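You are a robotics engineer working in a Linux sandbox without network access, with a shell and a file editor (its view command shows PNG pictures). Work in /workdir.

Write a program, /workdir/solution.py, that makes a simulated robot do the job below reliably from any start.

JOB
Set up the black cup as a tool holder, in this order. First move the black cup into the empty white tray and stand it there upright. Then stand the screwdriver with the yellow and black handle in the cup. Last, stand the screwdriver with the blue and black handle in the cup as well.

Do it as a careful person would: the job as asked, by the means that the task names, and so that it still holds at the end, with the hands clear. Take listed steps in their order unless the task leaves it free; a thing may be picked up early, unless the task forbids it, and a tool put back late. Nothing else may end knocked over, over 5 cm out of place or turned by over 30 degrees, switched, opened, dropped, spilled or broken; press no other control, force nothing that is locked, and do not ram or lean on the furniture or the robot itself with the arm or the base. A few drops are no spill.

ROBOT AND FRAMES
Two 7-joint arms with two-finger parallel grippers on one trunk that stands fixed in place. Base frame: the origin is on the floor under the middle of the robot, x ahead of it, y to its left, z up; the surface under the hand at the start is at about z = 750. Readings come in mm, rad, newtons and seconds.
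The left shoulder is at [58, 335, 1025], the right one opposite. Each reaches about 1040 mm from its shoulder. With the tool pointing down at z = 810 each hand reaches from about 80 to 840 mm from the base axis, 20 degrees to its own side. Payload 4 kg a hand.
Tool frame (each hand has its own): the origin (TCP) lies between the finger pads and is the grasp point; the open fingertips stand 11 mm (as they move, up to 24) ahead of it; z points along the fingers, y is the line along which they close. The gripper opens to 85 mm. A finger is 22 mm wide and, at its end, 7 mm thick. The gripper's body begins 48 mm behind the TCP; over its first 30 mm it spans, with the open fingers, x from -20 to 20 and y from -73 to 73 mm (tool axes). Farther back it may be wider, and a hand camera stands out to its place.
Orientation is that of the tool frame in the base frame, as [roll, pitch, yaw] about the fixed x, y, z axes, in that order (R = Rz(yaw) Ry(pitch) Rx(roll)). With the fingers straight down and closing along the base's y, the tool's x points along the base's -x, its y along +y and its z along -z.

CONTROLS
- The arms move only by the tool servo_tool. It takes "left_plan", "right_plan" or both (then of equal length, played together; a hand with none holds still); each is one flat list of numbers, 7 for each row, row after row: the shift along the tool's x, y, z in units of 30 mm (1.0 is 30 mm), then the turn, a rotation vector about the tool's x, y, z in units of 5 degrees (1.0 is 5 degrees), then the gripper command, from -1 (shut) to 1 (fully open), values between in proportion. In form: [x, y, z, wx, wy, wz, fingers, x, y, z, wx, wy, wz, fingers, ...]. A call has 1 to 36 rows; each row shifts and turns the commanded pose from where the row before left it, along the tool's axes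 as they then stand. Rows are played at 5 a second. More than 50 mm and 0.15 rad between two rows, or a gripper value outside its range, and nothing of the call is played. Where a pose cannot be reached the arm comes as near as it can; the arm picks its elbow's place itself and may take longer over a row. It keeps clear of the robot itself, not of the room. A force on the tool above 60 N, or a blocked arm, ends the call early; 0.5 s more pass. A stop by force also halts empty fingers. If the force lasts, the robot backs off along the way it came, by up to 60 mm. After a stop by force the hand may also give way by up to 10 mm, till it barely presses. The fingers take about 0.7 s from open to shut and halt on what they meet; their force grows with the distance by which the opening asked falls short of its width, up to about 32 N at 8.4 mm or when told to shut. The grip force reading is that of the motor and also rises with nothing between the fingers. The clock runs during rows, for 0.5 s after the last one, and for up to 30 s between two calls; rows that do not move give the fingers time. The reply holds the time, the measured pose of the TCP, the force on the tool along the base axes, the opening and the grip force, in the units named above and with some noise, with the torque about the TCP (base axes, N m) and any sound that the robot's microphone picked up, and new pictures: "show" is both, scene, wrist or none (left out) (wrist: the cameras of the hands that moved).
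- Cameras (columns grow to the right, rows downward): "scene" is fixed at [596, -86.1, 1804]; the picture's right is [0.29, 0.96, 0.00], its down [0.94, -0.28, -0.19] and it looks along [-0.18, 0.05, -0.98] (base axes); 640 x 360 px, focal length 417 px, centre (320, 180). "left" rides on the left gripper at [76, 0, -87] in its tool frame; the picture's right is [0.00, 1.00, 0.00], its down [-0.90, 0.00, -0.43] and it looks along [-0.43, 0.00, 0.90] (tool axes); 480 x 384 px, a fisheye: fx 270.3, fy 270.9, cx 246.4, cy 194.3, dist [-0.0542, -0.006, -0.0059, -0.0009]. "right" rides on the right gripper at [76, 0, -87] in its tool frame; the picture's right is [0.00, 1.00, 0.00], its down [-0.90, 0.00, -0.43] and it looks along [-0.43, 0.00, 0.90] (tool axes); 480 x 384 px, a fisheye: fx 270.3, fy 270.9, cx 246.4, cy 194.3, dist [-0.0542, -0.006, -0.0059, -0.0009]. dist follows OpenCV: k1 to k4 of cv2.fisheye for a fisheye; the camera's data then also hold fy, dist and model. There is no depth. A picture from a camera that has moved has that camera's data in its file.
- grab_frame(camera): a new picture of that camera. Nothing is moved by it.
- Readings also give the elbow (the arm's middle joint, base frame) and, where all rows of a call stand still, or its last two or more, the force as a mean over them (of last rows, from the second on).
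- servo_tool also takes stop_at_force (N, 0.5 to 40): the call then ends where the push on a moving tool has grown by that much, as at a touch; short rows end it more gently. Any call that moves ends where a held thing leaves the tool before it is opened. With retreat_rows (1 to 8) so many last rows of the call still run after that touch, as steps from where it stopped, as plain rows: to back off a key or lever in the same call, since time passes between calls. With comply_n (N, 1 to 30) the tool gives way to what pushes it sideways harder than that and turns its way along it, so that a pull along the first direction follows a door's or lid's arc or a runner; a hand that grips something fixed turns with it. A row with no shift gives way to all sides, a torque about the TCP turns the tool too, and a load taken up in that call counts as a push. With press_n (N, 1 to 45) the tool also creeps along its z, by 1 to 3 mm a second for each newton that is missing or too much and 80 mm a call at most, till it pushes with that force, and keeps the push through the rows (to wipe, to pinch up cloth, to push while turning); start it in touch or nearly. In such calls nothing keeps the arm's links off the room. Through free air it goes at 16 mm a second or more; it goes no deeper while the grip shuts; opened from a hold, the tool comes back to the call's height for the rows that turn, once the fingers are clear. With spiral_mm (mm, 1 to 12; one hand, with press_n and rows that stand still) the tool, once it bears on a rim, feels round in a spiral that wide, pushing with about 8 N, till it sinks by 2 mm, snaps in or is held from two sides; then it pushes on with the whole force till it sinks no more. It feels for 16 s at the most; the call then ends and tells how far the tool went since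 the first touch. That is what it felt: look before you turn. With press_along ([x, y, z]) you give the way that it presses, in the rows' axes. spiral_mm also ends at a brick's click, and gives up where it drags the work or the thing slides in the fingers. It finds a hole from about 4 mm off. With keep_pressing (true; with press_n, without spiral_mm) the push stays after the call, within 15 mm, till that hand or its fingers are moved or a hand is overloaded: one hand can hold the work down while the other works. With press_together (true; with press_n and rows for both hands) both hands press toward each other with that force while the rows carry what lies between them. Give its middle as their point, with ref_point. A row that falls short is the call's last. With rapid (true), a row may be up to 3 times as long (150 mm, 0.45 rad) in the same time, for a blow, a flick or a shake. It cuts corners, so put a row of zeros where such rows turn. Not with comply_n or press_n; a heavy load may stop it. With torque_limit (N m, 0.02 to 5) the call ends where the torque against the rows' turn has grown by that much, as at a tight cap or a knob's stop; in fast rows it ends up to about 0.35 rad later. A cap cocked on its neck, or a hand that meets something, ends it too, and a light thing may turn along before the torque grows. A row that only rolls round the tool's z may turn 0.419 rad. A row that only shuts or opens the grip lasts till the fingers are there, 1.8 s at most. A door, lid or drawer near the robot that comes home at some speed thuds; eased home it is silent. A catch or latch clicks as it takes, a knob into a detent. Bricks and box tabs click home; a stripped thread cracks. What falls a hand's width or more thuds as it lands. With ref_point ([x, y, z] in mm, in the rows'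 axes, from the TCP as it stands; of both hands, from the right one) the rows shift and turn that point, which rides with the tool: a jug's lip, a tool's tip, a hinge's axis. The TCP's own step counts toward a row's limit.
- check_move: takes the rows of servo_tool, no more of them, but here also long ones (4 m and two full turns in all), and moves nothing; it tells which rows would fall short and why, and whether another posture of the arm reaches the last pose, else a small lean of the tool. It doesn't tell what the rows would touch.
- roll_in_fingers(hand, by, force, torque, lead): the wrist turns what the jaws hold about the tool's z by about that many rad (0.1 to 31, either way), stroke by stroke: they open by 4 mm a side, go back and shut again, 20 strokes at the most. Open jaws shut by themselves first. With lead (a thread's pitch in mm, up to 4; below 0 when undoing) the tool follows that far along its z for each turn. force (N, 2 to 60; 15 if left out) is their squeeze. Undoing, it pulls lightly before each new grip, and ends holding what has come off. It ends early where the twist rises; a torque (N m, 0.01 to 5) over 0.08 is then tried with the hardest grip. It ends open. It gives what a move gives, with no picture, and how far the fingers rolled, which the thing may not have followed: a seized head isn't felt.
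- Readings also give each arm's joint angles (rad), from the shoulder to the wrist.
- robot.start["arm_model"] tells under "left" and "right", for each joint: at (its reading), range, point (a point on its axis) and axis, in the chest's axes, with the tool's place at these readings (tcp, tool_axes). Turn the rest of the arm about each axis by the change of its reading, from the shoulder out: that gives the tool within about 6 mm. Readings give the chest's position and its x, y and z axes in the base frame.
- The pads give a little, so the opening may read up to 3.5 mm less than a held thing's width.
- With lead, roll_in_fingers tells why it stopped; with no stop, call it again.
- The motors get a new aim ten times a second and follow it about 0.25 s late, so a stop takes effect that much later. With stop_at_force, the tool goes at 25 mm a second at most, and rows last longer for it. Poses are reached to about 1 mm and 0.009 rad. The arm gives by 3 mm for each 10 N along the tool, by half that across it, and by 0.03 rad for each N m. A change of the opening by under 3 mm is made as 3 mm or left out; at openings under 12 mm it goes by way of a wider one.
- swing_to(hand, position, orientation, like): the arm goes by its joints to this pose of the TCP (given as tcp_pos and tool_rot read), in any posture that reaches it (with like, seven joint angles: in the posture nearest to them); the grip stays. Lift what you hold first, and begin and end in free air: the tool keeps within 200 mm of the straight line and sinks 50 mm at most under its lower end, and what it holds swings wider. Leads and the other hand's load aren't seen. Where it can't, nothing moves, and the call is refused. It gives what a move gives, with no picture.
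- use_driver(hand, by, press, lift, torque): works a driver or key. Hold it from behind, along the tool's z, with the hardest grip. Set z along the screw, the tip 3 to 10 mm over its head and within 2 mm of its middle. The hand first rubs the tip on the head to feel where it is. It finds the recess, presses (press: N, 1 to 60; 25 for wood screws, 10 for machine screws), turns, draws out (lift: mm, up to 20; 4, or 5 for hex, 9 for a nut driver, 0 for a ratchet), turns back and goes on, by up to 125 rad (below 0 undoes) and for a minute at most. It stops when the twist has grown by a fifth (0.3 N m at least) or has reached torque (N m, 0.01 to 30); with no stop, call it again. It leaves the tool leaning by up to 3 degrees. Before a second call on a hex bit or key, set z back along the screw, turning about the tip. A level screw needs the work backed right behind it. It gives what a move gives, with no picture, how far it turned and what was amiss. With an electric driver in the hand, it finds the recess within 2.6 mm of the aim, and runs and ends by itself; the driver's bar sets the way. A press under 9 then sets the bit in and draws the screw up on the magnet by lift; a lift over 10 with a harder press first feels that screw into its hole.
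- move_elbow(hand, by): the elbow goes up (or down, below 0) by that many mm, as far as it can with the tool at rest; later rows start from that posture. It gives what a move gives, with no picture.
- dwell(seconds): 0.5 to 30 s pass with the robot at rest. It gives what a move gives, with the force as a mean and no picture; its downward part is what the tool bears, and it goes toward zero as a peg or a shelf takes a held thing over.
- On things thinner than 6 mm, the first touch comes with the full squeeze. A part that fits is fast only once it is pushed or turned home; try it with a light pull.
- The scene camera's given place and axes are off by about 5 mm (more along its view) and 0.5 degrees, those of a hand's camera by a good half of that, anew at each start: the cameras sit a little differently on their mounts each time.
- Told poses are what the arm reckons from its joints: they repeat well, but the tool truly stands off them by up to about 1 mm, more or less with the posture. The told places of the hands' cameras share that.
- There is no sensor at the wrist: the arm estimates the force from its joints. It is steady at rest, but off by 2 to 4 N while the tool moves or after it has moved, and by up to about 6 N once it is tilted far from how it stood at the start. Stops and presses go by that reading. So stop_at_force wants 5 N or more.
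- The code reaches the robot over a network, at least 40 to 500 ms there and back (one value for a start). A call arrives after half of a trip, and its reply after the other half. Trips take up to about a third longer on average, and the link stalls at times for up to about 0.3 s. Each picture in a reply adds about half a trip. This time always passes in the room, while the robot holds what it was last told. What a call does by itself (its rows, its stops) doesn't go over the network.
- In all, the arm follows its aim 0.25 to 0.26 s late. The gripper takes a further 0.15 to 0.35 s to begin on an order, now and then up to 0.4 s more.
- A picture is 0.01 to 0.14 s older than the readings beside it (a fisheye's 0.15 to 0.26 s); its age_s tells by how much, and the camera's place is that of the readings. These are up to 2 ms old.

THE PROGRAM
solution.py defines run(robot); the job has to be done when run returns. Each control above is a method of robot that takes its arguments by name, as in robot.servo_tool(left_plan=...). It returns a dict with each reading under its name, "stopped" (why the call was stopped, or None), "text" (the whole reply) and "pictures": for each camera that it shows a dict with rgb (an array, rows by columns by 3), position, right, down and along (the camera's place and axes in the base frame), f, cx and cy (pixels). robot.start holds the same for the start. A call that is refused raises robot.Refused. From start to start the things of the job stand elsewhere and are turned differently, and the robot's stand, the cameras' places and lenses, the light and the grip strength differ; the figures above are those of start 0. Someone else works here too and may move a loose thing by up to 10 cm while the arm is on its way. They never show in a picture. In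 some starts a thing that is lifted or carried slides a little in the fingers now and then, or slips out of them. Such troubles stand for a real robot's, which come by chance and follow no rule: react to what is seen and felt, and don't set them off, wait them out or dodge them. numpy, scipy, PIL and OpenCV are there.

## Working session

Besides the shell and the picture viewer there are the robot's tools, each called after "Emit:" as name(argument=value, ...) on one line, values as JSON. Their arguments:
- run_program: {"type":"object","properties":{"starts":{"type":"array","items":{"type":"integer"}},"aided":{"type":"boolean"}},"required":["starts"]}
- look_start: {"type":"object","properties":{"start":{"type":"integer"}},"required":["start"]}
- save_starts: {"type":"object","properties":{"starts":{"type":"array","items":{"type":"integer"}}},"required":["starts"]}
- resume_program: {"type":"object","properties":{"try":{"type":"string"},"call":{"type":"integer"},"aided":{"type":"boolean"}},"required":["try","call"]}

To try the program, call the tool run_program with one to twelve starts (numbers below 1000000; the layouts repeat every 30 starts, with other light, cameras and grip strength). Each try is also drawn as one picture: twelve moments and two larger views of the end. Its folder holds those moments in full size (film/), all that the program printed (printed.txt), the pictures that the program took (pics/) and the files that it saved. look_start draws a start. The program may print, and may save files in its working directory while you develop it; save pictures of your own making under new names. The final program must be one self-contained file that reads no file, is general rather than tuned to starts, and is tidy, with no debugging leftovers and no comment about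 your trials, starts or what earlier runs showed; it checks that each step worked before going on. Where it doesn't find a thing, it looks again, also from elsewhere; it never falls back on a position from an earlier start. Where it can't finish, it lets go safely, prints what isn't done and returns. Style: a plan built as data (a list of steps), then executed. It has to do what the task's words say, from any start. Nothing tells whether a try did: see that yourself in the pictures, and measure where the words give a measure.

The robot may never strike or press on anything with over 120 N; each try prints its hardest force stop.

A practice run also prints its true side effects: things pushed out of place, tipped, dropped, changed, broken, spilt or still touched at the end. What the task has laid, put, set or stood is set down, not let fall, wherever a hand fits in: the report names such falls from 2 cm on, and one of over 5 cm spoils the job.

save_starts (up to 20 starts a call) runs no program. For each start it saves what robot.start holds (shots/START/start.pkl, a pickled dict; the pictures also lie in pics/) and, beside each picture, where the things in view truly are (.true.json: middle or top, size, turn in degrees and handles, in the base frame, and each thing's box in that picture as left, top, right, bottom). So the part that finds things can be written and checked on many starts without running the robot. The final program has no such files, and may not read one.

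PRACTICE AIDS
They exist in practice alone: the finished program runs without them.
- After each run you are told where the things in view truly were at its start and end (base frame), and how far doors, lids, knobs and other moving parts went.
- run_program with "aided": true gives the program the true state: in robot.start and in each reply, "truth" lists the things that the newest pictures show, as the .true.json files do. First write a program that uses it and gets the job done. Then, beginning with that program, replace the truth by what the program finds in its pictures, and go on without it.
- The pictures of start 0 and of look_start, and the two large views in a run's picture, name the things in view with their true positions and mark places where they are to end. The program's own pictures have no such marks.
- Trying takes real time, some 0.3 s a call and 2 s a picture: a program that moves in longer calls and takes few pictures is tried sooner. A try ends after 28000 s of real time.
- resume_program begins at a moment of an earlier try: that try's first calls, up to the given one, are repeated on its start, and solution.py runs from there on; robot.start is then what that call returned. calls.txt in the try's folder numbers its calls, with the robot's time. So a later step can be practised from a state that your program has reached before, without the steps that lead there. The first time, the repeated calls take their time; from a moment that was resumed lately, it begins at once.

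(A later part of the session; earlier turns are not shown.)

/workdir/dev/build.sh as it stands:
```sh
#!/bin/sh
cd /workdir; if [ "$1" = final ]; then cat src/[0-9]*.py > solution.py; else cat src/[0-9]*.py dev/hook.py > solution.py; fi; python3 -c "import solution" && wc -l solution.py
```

```bash
cd /workdir && cat src/70_job.py dev/hook.py dev/brief.py
```

```text
# ---------------------------------------------------------------- the job

ATTEMPTS = 18

# Spots of the bench to look down on when something is not found.
LOOKOUTS = [np.array([x, y, BENCH_Z]) for x, y in ((520, 0), (500, 330), (500, -330), (850, 0), (720, 330))]


class Job:
    """Looks at the bench and moves the cup and the screwdrivers."""

    def __init__(self, robot):
        self.robot = robot
        self.bench = Bench()
        self.readings = dict(robot.start)
        self.arms = {name: Arm(robot, self.readings, name, self.bench) for name in HANDS}
        self.arms["left"].other, self.arms["right"].other = self.arms["right"], self.arms["left"]
        self.tried = []

    # -- looking

    def look(self, *cameras):
        return [View(self.robot.grab_frame(camera=camera)["pictures"][camera],
                     np.vstack([arm.balls(camera) for arm in self.arms.values()])) for camera in cameras]

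    def look_down(self, spot):
        """The view of a hand's camera from above this spot, if an arm can take it there."""
        choice = choose_lookout(self.arms.values(), spot)
        if choice is None:
            return []
        choice.arm.swing(choice.q)
        views = self.look(choice.arm.name)
        choice.arm.park()
        return views

    def find_holder(self, views):
        """Note where the fixtures, the cup and the tray are."""
        bench = self.bench
        if bench.tester is None:
            fixtures = find_fixture(views, TESTER_HALF, BENCH_Z + 35, -1), find_fixture(views, BOARDS_HALF, BENCH_Z + 18, 1)
            if any(middle is None for middle in fixtures):
                return
            bench.set_fixtures(*fixtures)
        bench.cup = find_cup(views, BENCH_Z)
        bench.tray = find_tray(views if bench.cup is None else [view.without(cup_balls(bench.cup)) for view in views])
        if bench.cup_is_in_tray():
            bench.cup[2] += TRAY_FLOOR

    def find_screwdrivers(self, views, sure):
        """Note where the screwdrivers are: in the cup, or else on the bench."""
        bench = self.bench
        standing = {colour: find_standing(views, colour, bench.cup) for colour in DRIVER_LENGTH}
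        bench.rods = {colour: rod for colour, rod in standing.items() if rod}
        views = [view.without(np.vstack([cup_balls(bench.cup), bench.rod_balls()])) for view in views]
        for colour in DRIVER_LENGTH:
            rod = standing[colour] or find_lying(views, colour, bench.is_open, sure)
            if rod:
                bench.rods[colour] = rod

    def survey(self):
        """Find all things: with the arms drawn back, from above the tray, and from elsewhere if some don't show."""
        bench = self.bench
        for arm in self.arms.values():
            arm.park()
        views = self.look("scene", *HANDS)
        self.find_holder(views)
        spots = ([] if bench.tray is None else [bench.tray.centre]) + LOOKOUTS
        for spot, sure in zip(spots, np.linspace(0.58, 0.35, len(spots))):
            views += self.look_down(spot)
            self.find_holder(views)
            if bench.cup is not None and bench.tray is not None:
                self.find_screwdrivers(views, sure)
                if len(bench.rods) == len(DRIVER_LENGTH):
                    return

    def see_cup(self, views, within, steady=0.0):
        """Note where the cup is now, unless within `steady` of where it was; tell how far it has moved."""
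        cup = find_cup(views, self.bench.cup[2], self.bench.cup)
        moved = np.inf if cup is None else level_distance(cup, self.bench.cup)
        if moved > within:
            raise Trouble("the cup is not where it was")
        if moved > steady:
            self.bench.cup = cup
        return moved

    def screwdriver_stayed(self, arm, colour, within):
        """Note where the lying screwdriver is now, from the hand's camera; tell whether that is where it was."""
        before = self.bench.rods[colour]
        rod = find_lying(self.look(arm.name), colour, lambda points: level_distance(points, before.butt) < 260, 0.4)
        if rod is None:
            raise Trouble(f"the {colour} screwdriver is not where it was")
        self.bench.rods[colour] = rod
        return max(level_distance(rod.butt + 50 * rod.axis, before.butt + 50 * before.axis),
                   100 * np.linalg.norm(rod.axis - before.axis)) < within

    # -- the cup

    def pick_cup(self):
        bench = self.bench
        if bench.cup is None or bench.tray is None:
            raise Trouble("the cup or the tray is not to be seen")
        _, arm, q, _, kind = choose_cup_grasp(self.arms.values(), bench.cup, self.tried)
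        self.tried.append(kind)
        arm.grip(CUP_GAP)
        arm.swing(q)
        self.see_cup(self.look(arm.name), 45)
        arm.glide(backed_off(rim_grasp(bench.cup, *kind), 45))
        self.see_cup(self.look(arm.name), 20)
        if arm.feel(rim_grasp(bench.cup, *kind)):
            raise Trouble("the fingers met something on the way to the cup's wall")
        arm.grip(0.0)
        if not 1.5 < arm.gap < 10:
            raise Trouble("the fingers did not close on the cup's wall")
        pose, balls = arm.pose, cup_balls(bench.cup)
        arm.load = Load("cup", np.column_stack([(balls[:, :3] - pose.p) @ pose.R, balls[:, 3]]),
                        shifted(pose, BENCH_Z * UP - bench.cup))
        return arm, pose.R.T @ (bench.cup - pose.p)

    def move_cup(self):
        """Take the cup by its wall, carry it over the tray and set it down there."""
        bench = self.bench
        arm, held = self.pick_cup()

        def foot():
            return arm.pose.p + arm.pose.R @ held

        for _ in range(4):
            path = cup_carry(arm, arm.q, arm.pose, foot())
            if path is None:
                raise Trouble("the tray is out of the hand's reach")
            arm.glide(path[0], step=12.0)
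            arm.glide(*path[1:], step=20.0)
            self.see_tray(arm)
            if level_distance(foot(), bench.tray.centre) > 25:
                continue
            down = shifted(arm.pose, bench.tray.centre + TRAY_FLOOR * UP - foot())
            arm.glide(shifted(down, (CARRY_HEIGHT - TRAY_FLOOR) * UP))
            touched = arm.feel(shifted(down, -12 * UP), step=3.0, force=6.0)
            self.see_tray(arm)
            bench.cup = np.r_[foot()[:2], BENCH_Z + TRAY_FLOOR]
            if touched and foot()[2] < BENCH_Z + 15 and bench.cup_is_in_tray():
                return self.let_go(arm, CUP_GAP)
        raise Trouble("the cup did not come to stand in the tray")

    def see_tray(self, arm):
        """Note where the tray is now, if it has clearly moved, looking past the cup in the hand."""
        views = [view.without(carried_balls(arm.pose, arm.load.balls)) for view in self.look("scene", *HANDS)]
        tray = find_tray(views, self.bench.tray.centre)
        if tray is None:
            raise Trouble("the tray is not to be seen")
        if level_distance(tray.centre, self.bench.tray.centre) > 20:
            self.bench.tray = tray

    # -- the screwdrivers

    def reach_screwdriver(self, colour):
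        """Bring a hand close over the screwdriver, and see that it lies still."""
        rods = self.bench.rods
        if colour not in rods:
            raise Trouble(f"the {colour} screwdriver is not to be seen")
        _, arm, q, _, grasp = choose_grasp(self.arms.values(), rods[colour], colour, self.tried)
        self.tried.append(grasp)
        arm.grip(grasp.gap)
        arm.swing(q)
        if self.screwdriver_stayed(arm, colour, 30):
            arm.glide(lifted(grasp_pose(rods[colour], grasp), 45))
            if self.screwdriver_stayed(arm, colour, 10):
                return arm, grasp
        raise Trouble(f"the {colour} screwdriver has moved")

    def pick_screwdriver(self, colour):
        arm, grasp = self.reach_screwdriver(colour)
        rod = self.bench.rods[colour]
        if arm.feel(grasp_pose(rod, grasp)):
            raise Trouble(f"the fingers met something on the way to the {colour} screwdriver")
        arm.grip(0.0)
        if not arm.holds() or abs(arm.gap - 2 * np.interp(grasp.station, *PROFILE)) > 8:
            raise Trouble(f"the fingers did not close on the {colour} screwdriver")
        held = in_tool(arm.pose, rod)
        held = Rod(held.butt * [1, 0, 1], unit(held.axis * [1, 0, 1]))
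        arm.load = Load(colour, rod_balls(held, colour), grasp_pose(single(lying_rods(np.zeros((1, 3)))), grasp))
        del self.bench.rods[colour]
        arm.glide(lifted(arm.pose, 110), step=15.0)
        if grasp.station > HANDLE_END:
            raise Trouble(f"the {colour} screwdriver needs another grasp")
        return arm, held

    def see_held(self, arm, held):
        """The screwdriver in the tool frame: as it was taken, unless it shows to have slid."""
        colour = arm.load.name
        slide = find_slide(self.look(arm.name)[0], arm.pose, colour, held)
        if slide is None:
            raise Trouble(f"the {colour} screwdriver does not sit right in the fingers")
        if abs(slide) > 12:
            held = Rod(held.butt + slide * held.axis, held.axis)
            arm.load = arm.load._replace(balls=rod_balls(held, colour))
        return held

    def stand_screwdriver(self, colour):
        """Take the screwdriver by its handle, lower it tip first on to the cup's floor and lean it on the rim."""
        bench = self.bench
        arm, held = self.pick_screwdriver(colour)

        def cup_stayed():
            balls = np.vstack([bench.rod_balls(), carried_balls(arm.pose, arm.load.balls)])
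            return self.see_cup([view.without(balls) for view in self.look("scene", arm.other.name)], 150, steady=25) < 25

        for _ in range(3):
            held = self.see_held(arm, held)
            choice = arm.first_in_reach(standings(arm, colour, held))
            if choice is None:
                raise Trouble(f"the {colour} screwdriver needs another grasp")
            arm.swing(choice.q)
            held = self.see_held(arm, held)
            if not cup_stayed():
                continue
            way = standing_way(bench.cup, colour, held, *choice.kind)
            arm.glide(way.above)
            if not arm.feel(way.inside) and cup_stayed():
                touched = arm.feel(way.aside, shifted(way.on_floor, -25 * UP), step=3.0, force=6.0)
                height = arm.pose.p[2] - way.on_floor.p[2]
                if touched and height < 20:
                    arm.glide(shifted(way.leaning, height * UP), step=3.0)
                    bench.rods[colour] = Rod(to_base(arm.pose, held.butt[None])[0], arm.pose.R @ held.axis)
                    return self.let_go(arm, LET_GO_GAP)
            arm.glide(way.above, step=12.0)
        raise Trouble(f"the {colour} screwdriver did not reach the cup's floor")

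    # -- letting go

    def let_go(self, arm, gap):
        arm.load = None
        arm.grip(gap)
        arm.back_off()

    def lay_down(self, arm):
        """Lower what the hand holds on to a free place of the bench or, with no way to one, on to what is below."""
        with suppress(Trouble):
            arm.glide(shifted(arm.pose, 60 * UP), step=12.0)
        place = arm.first_in_reach(resting_places(arm))
        if place:
            arm.swing(place.q)
        goal = place.pose if place else shifted(arm.pose, (BENCH_Z - arm.pose.p[2]) * UP)
        arm.feel(shifted(goal, -15 * UP), step=3.0, force=6.0)

    def clear_hands(self):
        """Set down what a hand still holds, and draw the hands back from the bench."""
        for arm in self.arms.values():
            if arm.load:
                arm.grip(0.0)
                if arm.holds() and arm.pose.p[2] > arm.load.resting.p[2] + 10:
                    self.lay_down(arm)
            if arm.asked_gap == 0.0:
                self.let_go(arm, max(CUP_GAP, arm.gap + 20))
            arm.back_off()


Step = namedtuple("Step", "task is_done do")

PLAN = [
    Step("stand the black cup in the white tray",
         lambda bench: bench.cup_is_in_tray(), lambda job: job.move_cup()),
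    Step("stand the yellow and black screwdriver in the cup",
         lambda bench: bench.stands_in_cup("yellow"), lambda job: job.stand_screwdriver("yellow")),
    Step("stand the blue and black screwdriver in the cup",
         lambda bench: bench.stands_in_cup("blue"), lambda job: job.stand_screwdriver("blue")),
]


def run(robot):
    job = Job(robot)
    to_do = PLAN
    for attempts_left in range(ATTEMPTS, -1, -1):
        try:
            job.clear_hands()
            job.survey()
            to_do = [step for step in PLAN if not step.is_done(job.bench)]
            if not to_do or not attempts_left:
                break
            print(f"Next: {to_do[0].task}.")
            to_do[0].do(job)
        except (Trouble, robot.Refused) as trouble:
            print(f"Trouble: {trouble}.")
    print("Not done: " + "; ".join(step.task for step in to_do) + "." if to_do else "The job is done.")


# ======== development hooks (not part of the final program)
import pickle, traceback, time as _time
np.set_printoptions(precision=1, suppress=True, linewidth=220)
_N={'yellow':'cross screwdriver','blue':'flat screwdriver'}
class _D: T={}; log=[]; out=[]; job=None; last={}
def _p(*a): _D.out.append('%6.1f '%(_D.job.readings['time_s'] if _D.job else 0)+' '.join(str(x) for x in a))
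def _trod(col):
    t=_D.T.get(_N[col])
    if not t: return None
    a=unit(np.array(t['centre'])-t['handles'][0]); y=np.radians(t['yaw']); ti=np.radians(t['tilt'])
    b=np.array([np.cos(y)*np.cos(ti),np.sin(y)*np.cos(ti),np.sin(ti)])
    c=[b*[s,s,u] for s in(1,-1) for u in(1,-1)]; b=max(c,key=lambda v:v@a); a=b if b@a>0.998 else a
    return Rod(np.array(t['centre'])-a*DRIVER_LENGTH[col]/2,a)
def _truth(r):
    for t in r.get('truth') or []:
        _D.T[t['name']]=t
        if t['name'] in('cup','parts tray',*_N.values()):
            o=_D.last.get(t['name']); c=np.array(t['centre'])
            held=[a.load.name for a in _D.job.arms.values() if a.load] if _D.job else []
            if (o is None or np.linalg.norm(o-c)>4) and t['name'] not in [_N.get(h,h) for h in held]: _p('   TRUTH',t['name'],t['centre'],'yaw',t['yaw'],'tilt',t['tilt']); _D.last[t['name']]=c
class _R:
    def __init__(s,r): s.r=r; s.start=r.start; s.Refused=r.Refused; s.n=0
    def __getattr__(s,k):
        def f(**kw):
            s.n+=1
            try: r=getattr(s.r,k)(**kw)
            except s.Refused as e: _p('REFUSED',k,e,kw if k=='swing_to' else '',[a.q for a in _D.job.arms.values()]); raise
            _truth(r)
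            if k=='grab_frame':
                j=_D.job; c=kw['camera']
                _D.log.append(dict(tag=traceback.extract_stack()[-4].name if traceback.extract_stack()[-3].name in('look',) else traceback.extract_stack()[-3].name,cam=c,pic=r['pictures'][c],truth=list(_D.T.values()),rd={a:b for a,b in j.readings.items() if a not in('pictures','truth')},
                    blockers=np.vstack([a.balls(c) for a in j.arms.values()]),load={a.name:a.load and (a.load.name,a.load.balls) for a in j.arms.values()},tester=j.bench.tester,call=s.n))
            elif k!='check_move':
                h=kw.get('hand') or ('left' if 'left_plan' in kw else 'right')
                ex=[l for l in r['text'].split('\n') if l.split(':')[0] not in s.start and 'mean force' not in l and 'mean force' not in l.replace('_',' ') and 'joints allow' not in l and l.strip()]
                if r['stopped'] or ex or 'stop_at_force' in kw: _p('  #%d'%s.n,k,h,np.array(r[h+'_tcp_pos']),'gap',r[h+'_finger_gap'],'F',r[h+'_wrist_force'],(r['stopped'] or '')[:70],[e[:90] for e in ex if 'topped' not in e[:12]] or '')
            return r
        return f
def _wrap(name,show):
    f=globals()[name]
    def g(*a,**k):
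        t=_time.time(); r=f(*a,**k)
        try: m=show(r,*a,**k)
        except Exception as e: m='hook error %r'%e
        _p('  ',name,m,'[pic %d, %.1fs]'%(len(_D.log)-1,_time.time()-t)); return r
    globals()[name]=g
def _ec(r,n): return 'None' if r is None else '%s err %s'%(r,(r[:2]-_D.T[n]['centre'][:2]) if n in _D.T else '')
def _er(r,col):
    if r is None: return col+' None'
    t=_trod(col); return '%s %s v%.2f'%(col,r.butt,_D.val)+(' err %s %.0f°'%(r.butt-t.butt,np.degrees(np.arccos(min(1,r.axis@t.axis)))) if t else '')
_loc=locate
def locate(*a):
    r=_loc(*a); _D.val=r[1]; return r
def _eh(r,v,pose,col,held):
    d=lambda h:'(%.0f %.0f %.0f %.0f°)'%(*h.butt,np.degrees(np.arctan2(h.axis[2],h.axis[0])))
    t=_trod(col); return 'assumed %s slide %s true %s'%(d(held),r if r is None else round(r),d(in_tool(pose,t)) if t else '')
_wrap('find_cup',lambda r,*a:_ec(r,'cup')+' v%.2f'%_D.val); _wrap('find_tray',lambda r,*a:_ec(r and r.centre,'parts tray')+(' cup %s tilt %s'%(_D.T['cup']['centre'],_D.T['cup']['tilt']) if len(a)>1 and 'cup' in _D.T else ''))
_wrap('find_lying',lambda r,v,col,*a:_er(r,col)); _wrap('find_standing',lambda r,v,col,*a:_er(r,col)); _wrap('find_slide',_eh)
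_wrap('choose_cup_grasp',lambda r,*a:'%s %s c%.1f'%(r.arm.name,np.degrees(r.kind[:2]),r.cost))
_wrap('choose_grasp',lambda r,*a:'%s s%d g%d b%.0f w%d r%.0f c%.1f'%(r.arm.name,*r.kind[:2],np.degrees(r.kind[2]),r.kind[3],np.degrees(r.kind[4]),r.cost))
def _lg(self,arm,gap,f=Job.let_go): _p('   let_go',arm.name,arm.pose.p,arm.load and arm.load.name); return f(self,arm,gap)
Job.let_go=_lg
_ji=Job.__init__
def _init(s,r): _ji(s,r); _D.job=s
Job.__init__=_init
_run=run; _print=print
def print(*a): _p(*a); _print('%.0f'%_D.job.readings['time_s'],*a) if not a[0].startswith('Next') else None
def run(robot):
    _D.T={}; _D.log=[]; _D.out=[]; _D.job=None; _D.last={}
    try: _truth(robot.start); _run(_R(robot))
    except Exception: _D.out.append(traceback.format_exc()); _print(traceback.format_exc()[-600:])
    finally:
        open('log.txt','w').write('\n'.join(_D.out)+'\n')
        for e in _D.log: e['pic']=dict(e['pic'],rgb=cv2.imencode('.png',e['pic']['rgb'])[1])
        pickle.dump(_D.log,open('log.pkl','wb'))
import sys,re
# print the lines round each trouble, the truth moves, and the choices
for run in sys.argv[1:]:
    L=open(f'/workdir/runs/{run}/log.txt').read().split('\n'); keep=set()
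    for i,l in enumerate(L):
        if 'Trouble' in l or 'Traceback' in l: keep|=set(range(max(4,i-3),i+1))
        if i>3 and ('TRUTH' in l or 'choose' in l): keep.add(i)
        if 'REFUSED' in l: L[i]=l[:60]; keep.add(i)
    print('==',run); [print(re.sub(' +',' ',L[i])[:170]) for i in sorted(keep)]
```

```bash
cd /workdir && dev/build.sh && head -40 runs/015_start47/log.txt | cut -c1-200; cat dev/off.py
```

```text
1418 solution.py
   0.0    TRUTH cup [923.0, -167.0, 813.0] yaw -65.0 tilt 0
   0.0    TRUTH parts tray [556.0, -64.0, 765.0] yaw -120.0 tilt 0
   0.0    TRUTH cross screwdriver [541.0, 350.0, 765.0] yaw -142.0 tilt 0
   0.0    TRUTH flat screwdriver [517.0, -402.0, 765.0] yaw 141.0 tilt 0
  28.9    find_cup [ 918.7 -167.2  750. ] err [-4.3 -0.2] v0.62 [pic 2, 4.1s]
  28.9    find_tray [550.6 -65.4 750. ] err [-5.4 -1.4] [pic 2, 2.7s]
  49.8    find_cup [ 922.2 -168.2  750. ] err [-0.8 -1.2] v0.64 [pic 3, 4.2s]
  49.8    find_tray [558.9 -65.  750. ] err [ 2.9 -1. ] [pic 3, 8.8s]
  49.8    find_standing yellow None [pic 3, 0.0s]
  49.8    find_standing blue None [pic 3, 0.0s]
  49.8    find_lying yellow [618.4 410.3 766.8] v0.82 err [-3.  -2.5  1.8] 3° [pic 3, 14.4s]
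  49.8    find_lying blue [ 599.3 -466.5  766.8] v0.86 err [-0.8  2.8  1.8] 2° [pic 3, 22.4s]
  49.8 Next: stand the black cup in the white tray.
  49.8    choose_cup_grasp right [270.  42.] c1.7 [pic 3, 14.7s]
  74.3    find_cup [ 919.6 -167.5  750. ] err [-3.4 -0.5] v0.81 [pic 4, 0.4s]
  76.4    find_cup [ 919.  -166.6  750. ] err [-4.   0.4] v0.81 [pic 5, 0.4s]
  76.4   #19 servo_tool right [ 911.7 -228.2  874.9] gap 44.1 F [-0.7, -2.2, 1.7]  
  80.2    TRUTH cup [917.0, -168.0, 813.0] yaw -60.0 tilt 0
  82.4 Trouble: the tray is out of the hand's reach.
  84.2    let_go right [ 911.6 -228.4  875.4] cup
  99.1    find_cup [ 907.4 -166.6  750. ] err [-9.6  1.4] v0.68 [pic 8, 0.9s]
  99.1    find_tray [550.6 -64.8 750. ] err [-5.4 -0.8] [pic 8, 1.2s]
 119.5    find_cup [ 914.6 -168.6  750. ] err [-2.4 -0.6] v0.71 [pic 9, 1.2s]
 119.5    find_tray [559.  -64.6 750. ] err [ 3.  -0.6] [pic 9, 2.0s]
 119.5    find_standing yellow None [pic 9, 0.0s]
 119.5    find_standing blue None [pic 9, 0.0s]
 119.5    find_lying yellow [618.1 410.7 766.8] v0.82 err [-3.2 -2.1  1.8] 3° [pic 9, 7.2s]
 119.5    find_lying blue [ 598.6 -468.9  766.8] v0.88 err [-1.6  0.5  1.8] 2° [pic 9, 9.9s]
 119.5 Next: stand the black cup in the white tray.
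 119.5    choose_cup_grasp right [270.  48.] c2.2 [pic 9, 15.4s]
 143.5    find_cup [ 914.3 -166.6  750. ] err [-2.7  1.4] v0.81 [pic 10, 0.3s]
 145.7    find_cup [ 914.8 -166.7  750. ] err [-2.2  1.3] v0.81 [pic 11, 0.3s]
 145.7   #42 servo_tool right [ 906.9 -228.6  877.2] gap 44.5 F [-2.0, -1.2, 3.0]  
 149.5    TRUTH cup [912.0, -168.0, 813.0] yaw -56.0 tilt 0
 161.7    find_tray [548.6 -61.1 750. ] err [-7.4  2.9] cup [560.0, -63.0, 869.0] tilt 1 [pic 14, 1.9s]
 165.5   #50 servo_tool right [ 583.1 -123.   885.8] gap 5.1 F [-0.8, -1.4, -0.3] stopped in row 20 (right hand): the force on the tool changed by as mu 
 170.4    find_tray [549.9 -66.5 750. ] err [-6.1 -2.5] cup [560.0, -65.0, 818.0] tilt 1 [pic 17, 1.5s]
 170.4    let_go right [ 583.1 -123.   885.8] cup
 170.4    TRUTH cup [561.0, -65.0, 817.0] yaw -27.0 tilt 0
 189.2    find_cup [557.7 -61.2 750. ] err [-3.3  3.8] v0.87 [pic 20, 3.7s]
import pickle,json,sys,time,glob
exec(''.join(open(f).read() for f in sorted(glob.glob('/workdir/src/[1-6]*.py'))))
np.set_printoptions(precision=1,suppress=True,linewidth=200)
class Fake: pass
def truth(n):
    T={}
    for c in ('left','right','scene'):
        for t in json.load(open(f'/workdir/shots/{n}/pics/000_{c}.true.json'))['things']: T[t['name']]=t
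    return T
NAMES={'yellow':'cross screwdriver','blue':'flat screwdriver'}
def true_rod(t,col):
    a=unit(np.array(t['centre'])-t['handles'][0])
    if t['centre'][2]>770: return Rod(np.array(t['centre'])-a*DRIVER_LENGTH[col]/2,a)
    y=np.radians(t['yaw']); return single(lying_rods(np.r_[(np.array(t['centre'])-heading(y)*(DRIVER_LENGTH[col]/2-52))[:2],y][None]))
def setup(n):
    r=Fake(); r.start=pickle.load(open(f'/workdir/shots/{n}/start.pkl','rb')); b=Bench(); rd=dict(r.start); T=truth(n)
    arms=[Arm(r,rd,k,b) for k in HANDS]; arms[0].other,arms[1].other=arms[1],arms[0]
    for a in arms: rd[a.name+'_joint angles']=a.rest
    b.cup=np.array(T['cup']['centre'])-[0,0,62.5]; t=T['parts tray']; b.tray=Tray(np.r_[t['centre'][:2],750.],np.radians(t['yaw']+90))
    for col,k in NAMES.items(): b.rods[col]=true_rod(T[k],col)
    b.set_fixtures(*pickle.load(open('/workdir/dev/F.pkl','rb'))[n]); return b,arms,T
def blockers(rd,start,cam):
    C=[];Rr=[]
    for k in HANDS:
        ch=Chain(start['arm_model'][k],np.array(start['chest position']))
        hb=hand_balls(rd[k+'_finger_gap'])
        if k==cam:
            pose=Pose(np.array(rd[k+'_tcp_pos']),Rotation.from_euler('xyz',rd[k+'_tool_rot']).as_matrix()); hb=hb[(hb[:,2]>-80)]
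            C.append(to_base(pose,hb[:,:3])); Rr.append(hb[:,3])
        else:
            c,r=ch.balls(np.array([rd[k+'_joint angles']]),hb); C.append(c[0]); Rr.append(r)
    return np.column_stack([np.vstack(C),np.concatenate(Rr)])
def start_views(n):
    s=pickle.load(open(f'/workdir/shots/{n}/start.pkl','rb'))
    return [View(s['pictures'][c],blockers(s,s,c)) for c in ('scene','left','right')]
sys.path.insert(0,'/workdir/dev'); from mont import mont
def canvas(v,g=0.7):
    im=(255*(v.picture['rgb'][:,:,::-1]/255.)**g).astype(np.uint8).copy(); m=np.isnan(v.maps['bright']); im[m]=(im[m]*[.8,.8,1.3]).clip(0,255); return im
def dots(im,v,P,c=(0,0,255),r=1):
    for a,b in zip(*v.project(np.asarray(P,float).reshape(-1,3))):
        if abs(a)<2000 and abs(b)<2000: cv2.circle(im,(int(round(a)),int(round(b))),r,c,-1)
def rim(c): return np.r_[c[:2],c[2] if len(c)>2 else 750]+64.5*heading(np.arange(36)*np.pi/18)+125*UP
def loadlog(run):
    L=pickle.load(open(f'/workdir/runs/{run}/log.pkl','rb'))
    for e in L:
        if e['pic']['rgb'].ndim<3: e['pic']['rgb']=cv2.imdecode(e['pic']['rgb'],1)
        e['T']={t['name']:t for t in e['truth']}
    return L
def view(e): return View(e['pic'],e['blockers'])
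def label(im,t): cv2.putText(im,t,(5,15),0,.5,(0,0,255),1); return im
def foot(e): return np.array(e['T']['cup']['centre'])-[0,0,62.5]
```

Emit:
run_program(starts=[48,52,53,54,55,56], aided=true)

```text
start 48: the program ran to its end; ended at 362 s after 161 calls; force stops 0; side effects: none; picture: runs/016_start48/film.png
truly, at the start (base frame, mm): cup middle [843.0, 34.0, 813.0], turned -38.0 degrees; parts tray middle [643.0, 65.0, 765.0], turned -177.0 degrees; cross screwdriver middle [519.0, 385.0, 765.0], turned 54.0 degrees; flat screwdriver middle [515.0, -370.0, 765.0], turned 28.0 degrees
truly, at the end (base frame, mm): cup middle [653.0, 67.0, 817.0], turned -33.0 degrees; parts tray middle [643.0, 65.0, 765.0], turned -177.0 degrees; cross screwdriver middle [666.0, 108.0, 860.0], turned -103.0 degrees; flat screwdriver middle [691.0, 48.0, 864.0], turned 154.0 degrees
truly, parts that move: inspect button slides from 0 (shut) to 3 (open) mm: -0 at the start, -0 to -0 on the way, -0 at the end; tester hood turns from 0 (shut) to 92 (open) degrees: -0 at the start, -0 to -0 on the way, -0 at the end; read code button slides from 0 (shut) to 3 (open) mm: -0 at the start, -0 to -0 on the way, -0 at the end; calibrate button slides from 0 (shut) to 3 (open) mm: -0 at the start, -0 to -0 on the way, -0 at the end; blue bar lamp switch turns from -35 (shut) to 35 (open) degrees: 35 at the start, 35 to 35 on the way, 35 at the end; tool drawer slides from 0 (shut) to 380 (open) mm: 0 at the start, 0 to 0 on the way, 0 at the end; test button slides from 0 (shut) to 3 (open) mm: -0 at the start, -0 to -0 on the way, -0 at the end; belt speed dial turns from -90 (shut) to 90 (open) degrees: 0 at the start, 0 to 0 on the way, 0 at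 the end
124 Trouble: the fingers did not close on the yellow screwdriver.
178 Trouble: the right hand did not arrive (stopped in row 8 (right hand): the held thing left the tool; the commanded pose is now the measured one).
362 The job is done.

start 52: the program ran to its end; ended at 327 s after 132 calls; force stops 0; side effects: none; picture: runs/016_start52/film.png
truly, at the start (base frame, mm): cup middle [886.0, -234.0, 813.0], turned 58.0 degrees; parts tray middle [433.0, -81.0, 765.0], turned 89.0 degrees; cross screwdriver middle [425.0, 305.0, 765.0], turned 111.0 degrees; flat screwdriver middle [502.0, -437.0, 765.0], turned 15.0 degrees; tester hood middle [673.0, -315.0, 837.0], turned to -0.0 degrees (shut 0.0, open 92.0)
truly, at the end (base frame, mm): cup middle [431.0, -79.0, 817.0], turned 84.0 degrees; parts tray middle [433.0, -81.0, 765.0], turned 89.0 degrees; cross screwdriver middle [470.0, -97.0, 860.0], turned 155.0 degrees; flat screwdriver middle [417.0, -120.0, 865.0], turned 88.0 degrees
truly, parts that move: tester hood turns from 0 (shut) to 92 (open) degrees: -0 at the start, -0 to -0 on the way, -0 at the end; inspect button slides from 0 (shut) to 3 (open) mm: -0 at the start, -0 to -0 on the way, -0 at the end; read code button slides from 0 (shut) to 3 (open) mm: -0 at the start, -0 to -0 on the way, -0 at the end; test button slides from 0 (shut) to 3 (open) mm: -0 at the start, -0 to -0 on the way, -0 at the end; tool drawer slides from 0 (shut) to 380 (open) mm: 0 at the start, 0 to 0 on the way, 0 at the end; calibrate button slides from 0 (shut) to 3 (open) mm: -0 at the start, -0 to -0 on the way, -0 at the end; blue bar lamp switch turns from -35 (shut) to 35 (open) degrees: 35 at the start, 35 to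 35 on the way, 35 at the end
59 Trouble: the cup is not where it was.
327 The job is done.

start 53: the program ran to its end; ended at 311 s after 132 calls; force stops 0; side effects: none; picture: runs/016_start53/film.png
truly, at the start (base frame, mm): cup middle [711.0, 35.0, 813.0], turned -154.0 degrees; parts tray middle [406.0, 0.0, 765.0], turned -90.0 degrees; cross screwdriver middle [417.0, 335.0, 765.0], turned -54.0 degrees; flat screwdriver middle [435.0, -463.0, 765.0], turned -104.0 degrees; tester hood middle [673.0, -265.0, 837.0], turned to -0.0 degrees (shut 0.0, open 92.0); power board middle [621.0, 182.0, 781.0], turned -90.0 degrees; power board middle [621.0, 255.0, 781.0], turned -92.0 degrees; plug-in relay middle [639.0, 245.0, 771.0], turned -92.0 degrees; board tray middle [621.0, 255.0, 761.0], turned -90.0 degrees; power board middle [621.0, 328.0, 781.0], turned -89.0 degrees; test button middle [655.0, -410.0, 794.0], slid to -0.0 (shut 0.0, open 3.0)
truly, at the end (base frame, mm): cup middle [404.0, -2.0, 817.0], turned -168.0 degrees; parts tray middle [406.0, 0.0, 765.0], turned -90.0 degrees; cross screwdriver middle [390.0, -42.0, 860.0], turned 79.0 degrees; flat screwdriver middle [440.0, 24.0, 865.0], turned -160.0 degrees
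truly, parts that move: tester hood turns from 0 (shut) to 92 (open) degrees: -0 at the start, -0 to -0 on the way, -0 at the end; test button slides from 0 (shut) to 3 (open) mm: -0 at the start, -0 to -0 on the way, -0 at the end; inspect button slides from 0 (shut) to 3 (open) mm: -0 at the start, -0 to -0 on the way, -0 at the end; read code button slides from 0 (shut) to 3 (open) mm: -0 at the start, -0 to -0 on the way, -0 at the end; calibrate button slides from 0 (shut) to 3 (open) mm: -0 at the start, -0 to -0 on the way, -0 at the end; blue bar lamp switch turns from -35 (shut) to 35 (open) degrees: 35 at the start, 35 to 35 on the way, 35 at the end; tool drawer slides from 0 (shut) to 380 (open) mm: 0 at the start, 0 to 0 on the way, 0 at the end; ring light dial turns from -100 (shut) to 100 (open) degrees: 100 at the start, 100 to 100 on the way, 100 at the end
60 Trouble: the cup is not where it was.
311 The job is done.

start 54: the program ran to its end; ended at 280 s after 117 calls; force stops 0; side effects: none; picture: runs/016_start54/film.png
truly, at the start (base frame, mm): cup middle [984.0, 84.0, 813.0], turned -134.0 degrees; parts tray middle [559.0, 156.0, 765.0], turned -59.0 degrees; cross screwdriver middle [494.0, 353.0, 765.0], turned -7.0 degrees; flat screwdriver middle [581.0, -265.0, 765.0], turned -156.0 degrees
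truly, at the end (base frame, mm): cup middle [572.0, 152.0, 817.0], turned -162.0 degrees; parts tray middle [559.0, 156.0, 765.0], turned -59.0 degrees; cross screwdriver middle [614.0, 144.0, 859.0], turned 159.0 degrees; flat screwdriver middle [535.0, 177.0, 855.0], turned -3.0 degrees
truly, parts that move: inspect button slides from 0 (shut) to 3 (open) mm: -0 at the start, -0 to -0 on the way, -0 at the end; read code button slides from 0 (shut) to 3 (open) mm: -0 at the start, -0 to -0 on the way, -0 at the end; tester hood turns from 0 (shut) to 92 (open) degrees: -0 at the start, -0 to -0 on the way, -0 at the end; tool drawer slides from 0 (shut) to 380 (open) mm: 0 at the start, 0 to 0 on the way, 0 at the end; blue bar lamp switch turns from -35 (shut) to 35 (open) degrees: 35 at the start, 35 to 35 on the way, 35 at the end; calibrate button slides from 0 (shut) to 3 (open) mm: -0 at the start, -0 to -0 on the way, -0 at the end; stock cupboard door turns from 0 (shut) to 110 (open) degrees: 0 at the start, 0 to 0 on the way, 0 at the end; test button slides from 0 (shut) to 3 (open) mm: -0 at the start, -0 to -0 on the way, -0 at the end
280 The job is done.

start 55: the program ran to its end; ended at 427 s after 166 calls; force stops 0; side effects: none; picture: runs/016_start55/film.png
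truly, at the start (base frame, mm): cup middle [830.0, -9.0, 813.0], turned 85.0 degrees; parts tray middle [527.0, -64.0, 765.0], turned 78.0 degrees; cross screwdriver middle [598.0, 359.0, 765.0], turned -88.0 degrees; flat screwdriver middle [565.0, -401.0, 765.0], turned 172.0 degrees
truly, at the end (base frame, mm): cup middle [539.0, -64.0, 817.0], turned 94.0 degrees; parts tray middle [527.0, -64.0, 765.0], turned 78.0 degrees; cross screwdriver middle [577.0, -97.0, 858.0], turned 134.0 degrees; flat screwdriver middle [563.0, -27.0, 864.0], turned -127.0 degrees
truly, parts that move: inspect button slides from 0 (shut) to 3 (open) mm: -0 at the start, -0 to -0 on the way, -0 at the end; tester hood turns from 0 (shut) to 92 (open) degrees: -0 at the start, -0 to -0 on the way, -0 at the end; test button slides from 0 (shut) to 3 (open) mm: -0 at the start, -0 to -0 on the way, -0 at the end; tool drawer slides from 0 (shut) to 380 (open) mm: 0 at the start, 0 to 0 on the way, 0 at the end; read code button slides from 0 (shut) to 3 (open) mm: -0 at the start, -0 to -0 on the way, -0 at the end; calibrate button slides from 0 (shut) to 3 (open) mm: -0 at the start, -0 to -0 on the way, -0 at the end; blue bar lamp switch turns from -35 (shut) to 35 (open) degrees: 35 at the start, 35 to 35 on the way, 35 at the end; ring light dial turns from -100 (shut) to 100 (open) degrees: 100 at the start, 100 to 100 on the way, 100 at the end
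146 Trouble: the left hand did not arrive (stopped in row 5 (left hand): the held thing left the tool; the commanded pose is now the measured one).
215 Trouble: the left hand did not arrive (stopped in row 8 (left hand): the held thing left the tool; the commanded pose is now the measured one).
427 The job is done.

start 56: the program ran to its end; ended at 270 s after 114 calls; force stops 0; side effects: none; picture: runs/016_start56/film.png
truly, at the start (base frame, mm): cup middle [840.0, -42.0, 813.0], turned 113.0 degrees; parts tray middle [486.0, -176.0, 765.0], turned -3.0 degrees; cross screwdriver middle [503.0, 94.0, 765.0], turned 166.0 degrees; flat screwdriver middle [484.0, -461.0, 765.0], turned -124.0 degrees; power board middle [765.0, 141.0, 781.0], turned -90.0 degrees
truly, at the end (base frame, mm): cup middle [497.0, -168.0, 817.0], turned 95.0 degrees; parts tray middle [486.0, -176.0, 765.0], turned -3.0 degrees; cross screwdriver middle [527.0, -197.0, 859.0], turned 136.0 degrees; flat screwdriver middle [469.0, -137.0, 864.0], turned -50.0 degrees
truly, parts that move: tester hood turns from 0 (shut) to 92 (open) degrees: -0 at the start, -0 to -0 on the way, -0 at the end; test button slides from 0 (shut) to 3 (open) mm: -0 at the start, -0 to -0 on the way, -0 at the end; inspect button slides from 0 (shut) to 3 (open) mm: -0 at the start, -0 to -0 on the way, -0 at the end; tool drawer slides from 0 (shut) to 380 (open) mm: 0 at the start, 0 to 0 on the way, 0 at the end; read code button slides from 0 (shut) to 3 (open) mm: -0 at the start, -0 to -0 on the way, -0 at the end; calibrate button slides from 0 (shut) to 3 (open) mm: -0 at the start, -0 to -0 on the way, -0 at the end; spares drawer slides from 0 (shut) to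 380 (open) mm: 0 at the start, 0 to 0 on the way, 0 at the end
270 The job is done.
```

```bash
cd /workdir && python3 dev/brief.py 016_start48; grep -n "find_tray\|find_cup\|let_go\|TRUTH cup\|choose_cup" runs/016_start54/log.txt runs/016_start55/log.txt runs/016_start56/log.txt | cut -c1-190 | sed 's/runs.016_//' | head -60; OMP_NUM_THREADS=1 python3 /tmp/a5.py 016
```

```text
== 016_start48
 40.7 choose_cup_grasp left [90. 25.] c1.0 [pic 3, 4.1s]
 74.3 TRUTH cup [653.0, 67.0, 817.0] yaw -33.0 tilt 0
 98.5 choose_grasp right s42 g56 b45 w1 r0 c0.8 [pic 15, 1.4s]
 118.0 TRUTH cross screwdriver [541.0, 377.0, 766.0] yaw 54.0 tilt 7
 119.3 TRUTH cross screwdriver [574.0, 364.0, 765.0] yaw 51.0 tilt 22
 119.3 find_lying yellow [460.1 300.2 766.8] v0.72 err [-49.4 15.2 0. ] 4° [pic 17, 0.2s]
 119.3 TRUTH cross screwdriver [588.0, 360.0, 765.0] yaw 50.0 tilt 0
 119.3 #51 servo_tool right [477.7 325. 778. ] gap 56.2 F [0.5, 2.3, 2.0] 
 124.3 Trouble: the fingers did not close on the yellow screwdriver.
 151.3 choose_grasp right s42 g56 b38 w1 r0 c0.8 [pic 21, 1.2s]
 170.9 find_lying yellow [522.1 279.2 766.8] v0.80 err [-0.3 -2.6 1.8] 2° [pic 23, 0.1s]
 170.9 #75 servo_tool right [543.6 303.2 779. ] gap 56.2 F [0.5, 1.9, 2.5] 
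 175.7 #77 servo_tool right [543.7 302.6 888.7] gap 22.4 F [0.9, 2.1, -0.2] stopped in row 8 (right hand): the held thing left the tool; the comma 
 177.9 Trouble: the right hand did not arrive (stopped in row 8 (right hand): the held thing left the tool; the commanded pose is now the measured one).
 179.1 TRUTH cross screwdriver [585.0, 355.0, 765.0] yaw 50.0 tilt 0
 204.6 choose_grasp right s42 g56 b30 w1 r0 c1.1 [pic 27, 1.2s]
 255.1 TRUTH cross screwdriver [666.0, 108.0, 860.0] yaw -103.0 tilt 78
 280.1 choose_grasp right s42 g56 b15 w-1 r0 c2.6 [pic 39, 6.0s]
 334.5 TRUTH flat screwdriver [691.0, 48.0, 864.0] yaw 154.0 tilt 82
start54/log.txt:1:   0.0    TRUTH cup [984.0, 84.0, 813.0] yaw -134.0 tilt 0
start54/log.txt:5:  27.8    find_cup [984.6  81.3 750. ] err [ 0.6 -2.7] v0.74 [pic 2, 0.7s]
start54/log.txt:6:  27.8    find_tray [555.7 155.6 750. ] err [-3.3 -0.4] [pic 2, 1.2s]
start54/log.txt:7:  42.1    find_cup [984.6  81.3 750. ] err [ 0.6 -2.7] v0.72 [pic 3, 1.0s]
start54/log.txt:8:  42.1    find_tray [560.8 157.1 750. ] err [1.8 1.1] [pic 3, 2.0s]
start54/log.txt:14:  42.1    choose_cup_grasp left [90. 48.] c2.5 [pic 3, 2.9s]
start54/log.txt:15:  59.3    find_cup [982.1  84.7 750. ] err [-1.9  0.7] v0.69 [pic 4, 0.1s]
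start54/log.txt:16:  60.7    find_cup [986.4  84.6 750. ] err [2.4 0.6] v0.64 [pic 5, 0.1s]
start54/log.txt:18:  72.5    find_tray [560.6 148.1 750. ] err [ 1.6 -7.9] cup [569.0, 154.0, 866.0] tilt 7 [pic 8, 0.3s]
start54/log.txt:20:  79.0    find_tray [559.4 149.7 750. ] err [ 0.4 -6.3] cup [567.0, 154.0, 823.0] tilt 7 [pic 11, 0.3s]
start54/log.txt:21:  79.0    let_go left [584.7 215.9 891.2] cup
start54/log.txt:22:  79.0    TRUTH cup [571.0, 153.0, 817.0] yaw -162.0 tilt 0
start54/log.txt:23:  94.5    find_cup [573.1 148.3 750. ] err [ 2.1 -4.7] v0.85 [pic 14, 1.4s]
start54/log.txt:24:  94.5    find_tray [554.2 158.3 750. ] err [-4.8  2.3] [pic 14, 1.8s]
start54/log.txt:25: 108.2    find_cup [575.9 152.  750. ] err [ 4.9 -1. ] v0.89 [pic 15, 1.1s]
start54/log.txt:26: 108.2    find_tray [560.8 157.2 750. ] err [1.8 1.2] [pic 15, 1.2s]
start54/log.txt:38: 148.8    find_cup [573.  148.7 754. ] err [ 2.  -4.3] v0.78 [pic 21, 0.3s]
start54/log.txt:40: 154.3    find_cup [572.6 147.  754. ] err [ 1.6 -6. ] v0.79 [pic 23, 0.2s]
start54/log.txt:42: 164.5    let_go left [623.3 151.9 923.1] yellow
start54/log.txt:44: 175.7    find_cup [575.5 148.3 750. ] err [ 3.5 -4.7] v0.73 [pic 26, 0.7s]
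start54/log.txt:45: 175.7    find_tray [553.7 158.9 750. ] err [-5.3  2.9] [pic 26, 1.1s]
start54/log.txt:46: 189.9    find_cup [578.7 151.9 750. ] err [ 6.7 -1.1] v0.79 [pic 27, 0.8s]
start54/log.txt:47: 189.9    find_tray [560.2 156.5 750. ] err [1.2 0.5] [pic 27, 1.2s]
start54/log.txt:58: 229.4    find_cup [571.7 151.9 754. ] err [-0.3 -1.1] v0.86 [pic 33, 0.1s]
start54/log.txt:60: 235.1    find_cup [571.4 150.6 754. ] err [-0.6 -2.4] v0.82 [pic 35, 0.3s]
start54/log.txt:62: 245.2    let_go right [552.  200.1 928.3] blue
start54/log.txt:65: 266.0    find_cup [577.6 146.4 750. ] err [ 5.6 -5.6] v0.62 [pic 38, 0.5s]
start54/log.txt:66: 266.0    find_tray [555.3 157.3 750. ] err [-3.7  1.3] [pic 38, 0.9s]
start54/log.txt:67: 279.6    find_cup [579.1 151.8 750. ] err [ 7.1 -0.2] v0.69 [pic 39, 1.2s]
start54/log.txt:68: 279.6    find_tray [556.7 160.2 750. ] err [-2.3  4.2] [pic 39, 1.8s]
start55/log.txt:1:   0.0    TRUTH cup [830.0, -9.0, 813.0] yaw 85.0 tilt 0
start55/log.txt:5:  29.6    find_cup [826.   -6.7 750. ] err [-4.   2.3] v0.75 [pic 2, 0.5s]
start55/log.txt:6:  29.6    find_tray [521.  -68.8 750. ] err [-6.  -4.8] [pic 2, 0.9s]
start55/log.txt:7:  46.3    find_cup [838.3  -5.3 750. ] err [8.3 3.7] v0.80 [pic 3, 1.5s]
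start55/log.txt:8:  46.3    find_tray [527.1 -63.1 750. ] err [0.1 0.9] [pic 3, 1.4s]
start55/log.txt:14:  46.3    choose_cup_grasp right [270.  25.] c1.0 [pic 3, 2.4s]
start55/log.txt:15:  65.3    find_cup [830.6  -7.6 750. ] err [0.6 1.4] v0.81 [pic 4, 0.1s]
start55/log.txt:16:  66.8    find_cup [831.9  -5.4 750. ] err [1.9 3.6] v0.81 [pic 5, 0.1s]
start55/log.txt:18:  69.6    TRUTH cup [831.0, -5.0, 813.0] yaw 84.0 tilt 0
start55/log.txt:19:  77.4    find_tray [521.9 -61.7 750. ] err [-5.1  2.3] cup [534.0, -61.0, 871.0] tilt 7 [pic 8, 0.6s]
start55/log.txt:21:  83.8    find_tray [521.9 -55.2 750. ] err [-5.1  8.8] cup [532.0, -61.0, 823.0] tilt 7 [pic 11, 0.3s]
start55/log.txt:22:  83.8    let_go right [ 536.5 -123.7  881.4] cup
start55/log.txt:23:  83.8    TRUTH cup [540.0, -63.0, 817.0] yaw 94.0 tilt 0
start55/log.txt:24:  97.7    find_cup [537.4 -64.7 750. ] err [-2.6 -1.7] v0.83 [pic 14, 0.6s]
start55/log.txt:25:  97.7    find_tray [521.5 -63.5 750. ] err [-5.5  0.5] [pic 14, 1.1s]
start55/log.txt:26: 114.4    find_cup [540.1 -63.4 750. ] err [ 0.1 -0.4] v0.87 [pic 15, 1.0s]
start55/log.txt:27: 114.4    find_tray [521. -64. 750.] err [-6.  0.] [pic 15, 1.1s]
start55/log.txt:39: 146.8    let_go left [597.  435.4 837.4] yellow
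start55/log.txt:40: 165.9    find_cup [537.4 -64.8 750. ] err [-2.6 -1.8] v0.83 [pic 20, 0.7s]
start55/log.txt:41: 165.9    find_tray [521.4 -66.8 750. ] err [-5.6 -2.8] [pic 20, 0.8s]
start55/log.txt:42: 182.8    find_cup [538.8 -58.9 750. ] err [-1.2  4.1] v0.87 [pic 21, 1.0s]
start55/log.txt:43: 182.8    find_tray [521.1 -66.2 750. ] err [-5.9 -2.2] [pic 21, 1.3s]
start55/log.txt:55: 216.3    let_go left [596.7 435.8 878.8] yellow
start55/log.txt:57: 235.4    find_cup [536.9 -64.5 750. ] err [-3.1 -1.5] v0.83 [pic 26, 0.5s]
start55/log.txt:58: 235.4    find_tray [521.8 -64.1 750. ] err [-5.2 -0.1] [pic 26, 1.1s]
start55/log.txt:59: 252.4    find_cup [540.3 -59.3 750. ] err [0.3 3.7] v0.87 [pic 27, 1.5s]
start55/log.txt:60: 252.4    find_tray [521.3 -65.8 750. ] err [-5.7 -1.8] [pic 27, 1.2s]
start55/log.txt:72: 283.8    find_cup [536.1 -66.  754. ] err [-3.9 -3. ] v0.73 [pic 33, 0.2s]
start55/log.txt:74: 289.4    find_cup [535.9 -65.9 754. ] err [-4.1 -2.9] v0.75 [pic 35, 0.2s]
start55/log.txt:76: 299.9    let_go left [568.8 -87.6 930.9] yellow
6:48 y gap  -6 lean  5 skew   5 tipz  1 roll  1 -> lean 13 turned   -1 cupmove  0 | end 13 
6:48 b gap  -3 lean  5 skew  15 tipz -0 roll 56 -> lean 13 turned   -2 cupmove  0 | end 13 
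6:52 y gap  -4 lean  5 skew   8 tipz  2 roll  0 -> lean 14 turned    1 cupmove  0 | end 15 
6:52 b gap  -5 lean  4 skew  45 tipz  1 roll 63 -> lean 11 turned   -1 cupmove  1 | end 11 
6:53 y gap  -6 lean  6 skew  18 tipz  1 roll  3 -> lean 13 turned   -1 cupmove  0 | end 13 
6:53 b gap  -6 lean  4 skew -47 tipz -1 roll 63 -> lean 11 turned   -0 cupmove  1 | end 11 
6:54 y gap  -5 lean  6 skew -18 tipz  0 roll 62 -> lean 13 turned   -0 cupmove  1 | end 12 
6:54 b gap   2 lean  6 skew -18 tipz -1 roll 82 -> lean 19 turned   66 cupmove  1 | end 19 
6:55 y gap  -6 lean  2 skew -165 tipz  2 roll  4 -> lean  6 turned    0 cupmove  0 | end  6 
6:55 b gap  -5 lean  3 skew  16 tipz -1 roll 56 -> lean 11 turned   -1 cupmove  1 | end 11 
6:56 y gap   0 lean  5 skew -10 tipz  2 roll  1 -> lean 15 turned    1 cupmove  0 | end 15 
6:56 b gap   1 lean  5 skew   1 tipz  0 roll 29 -> lean 15 turned   -3 cupmove  0 | end 15 
```

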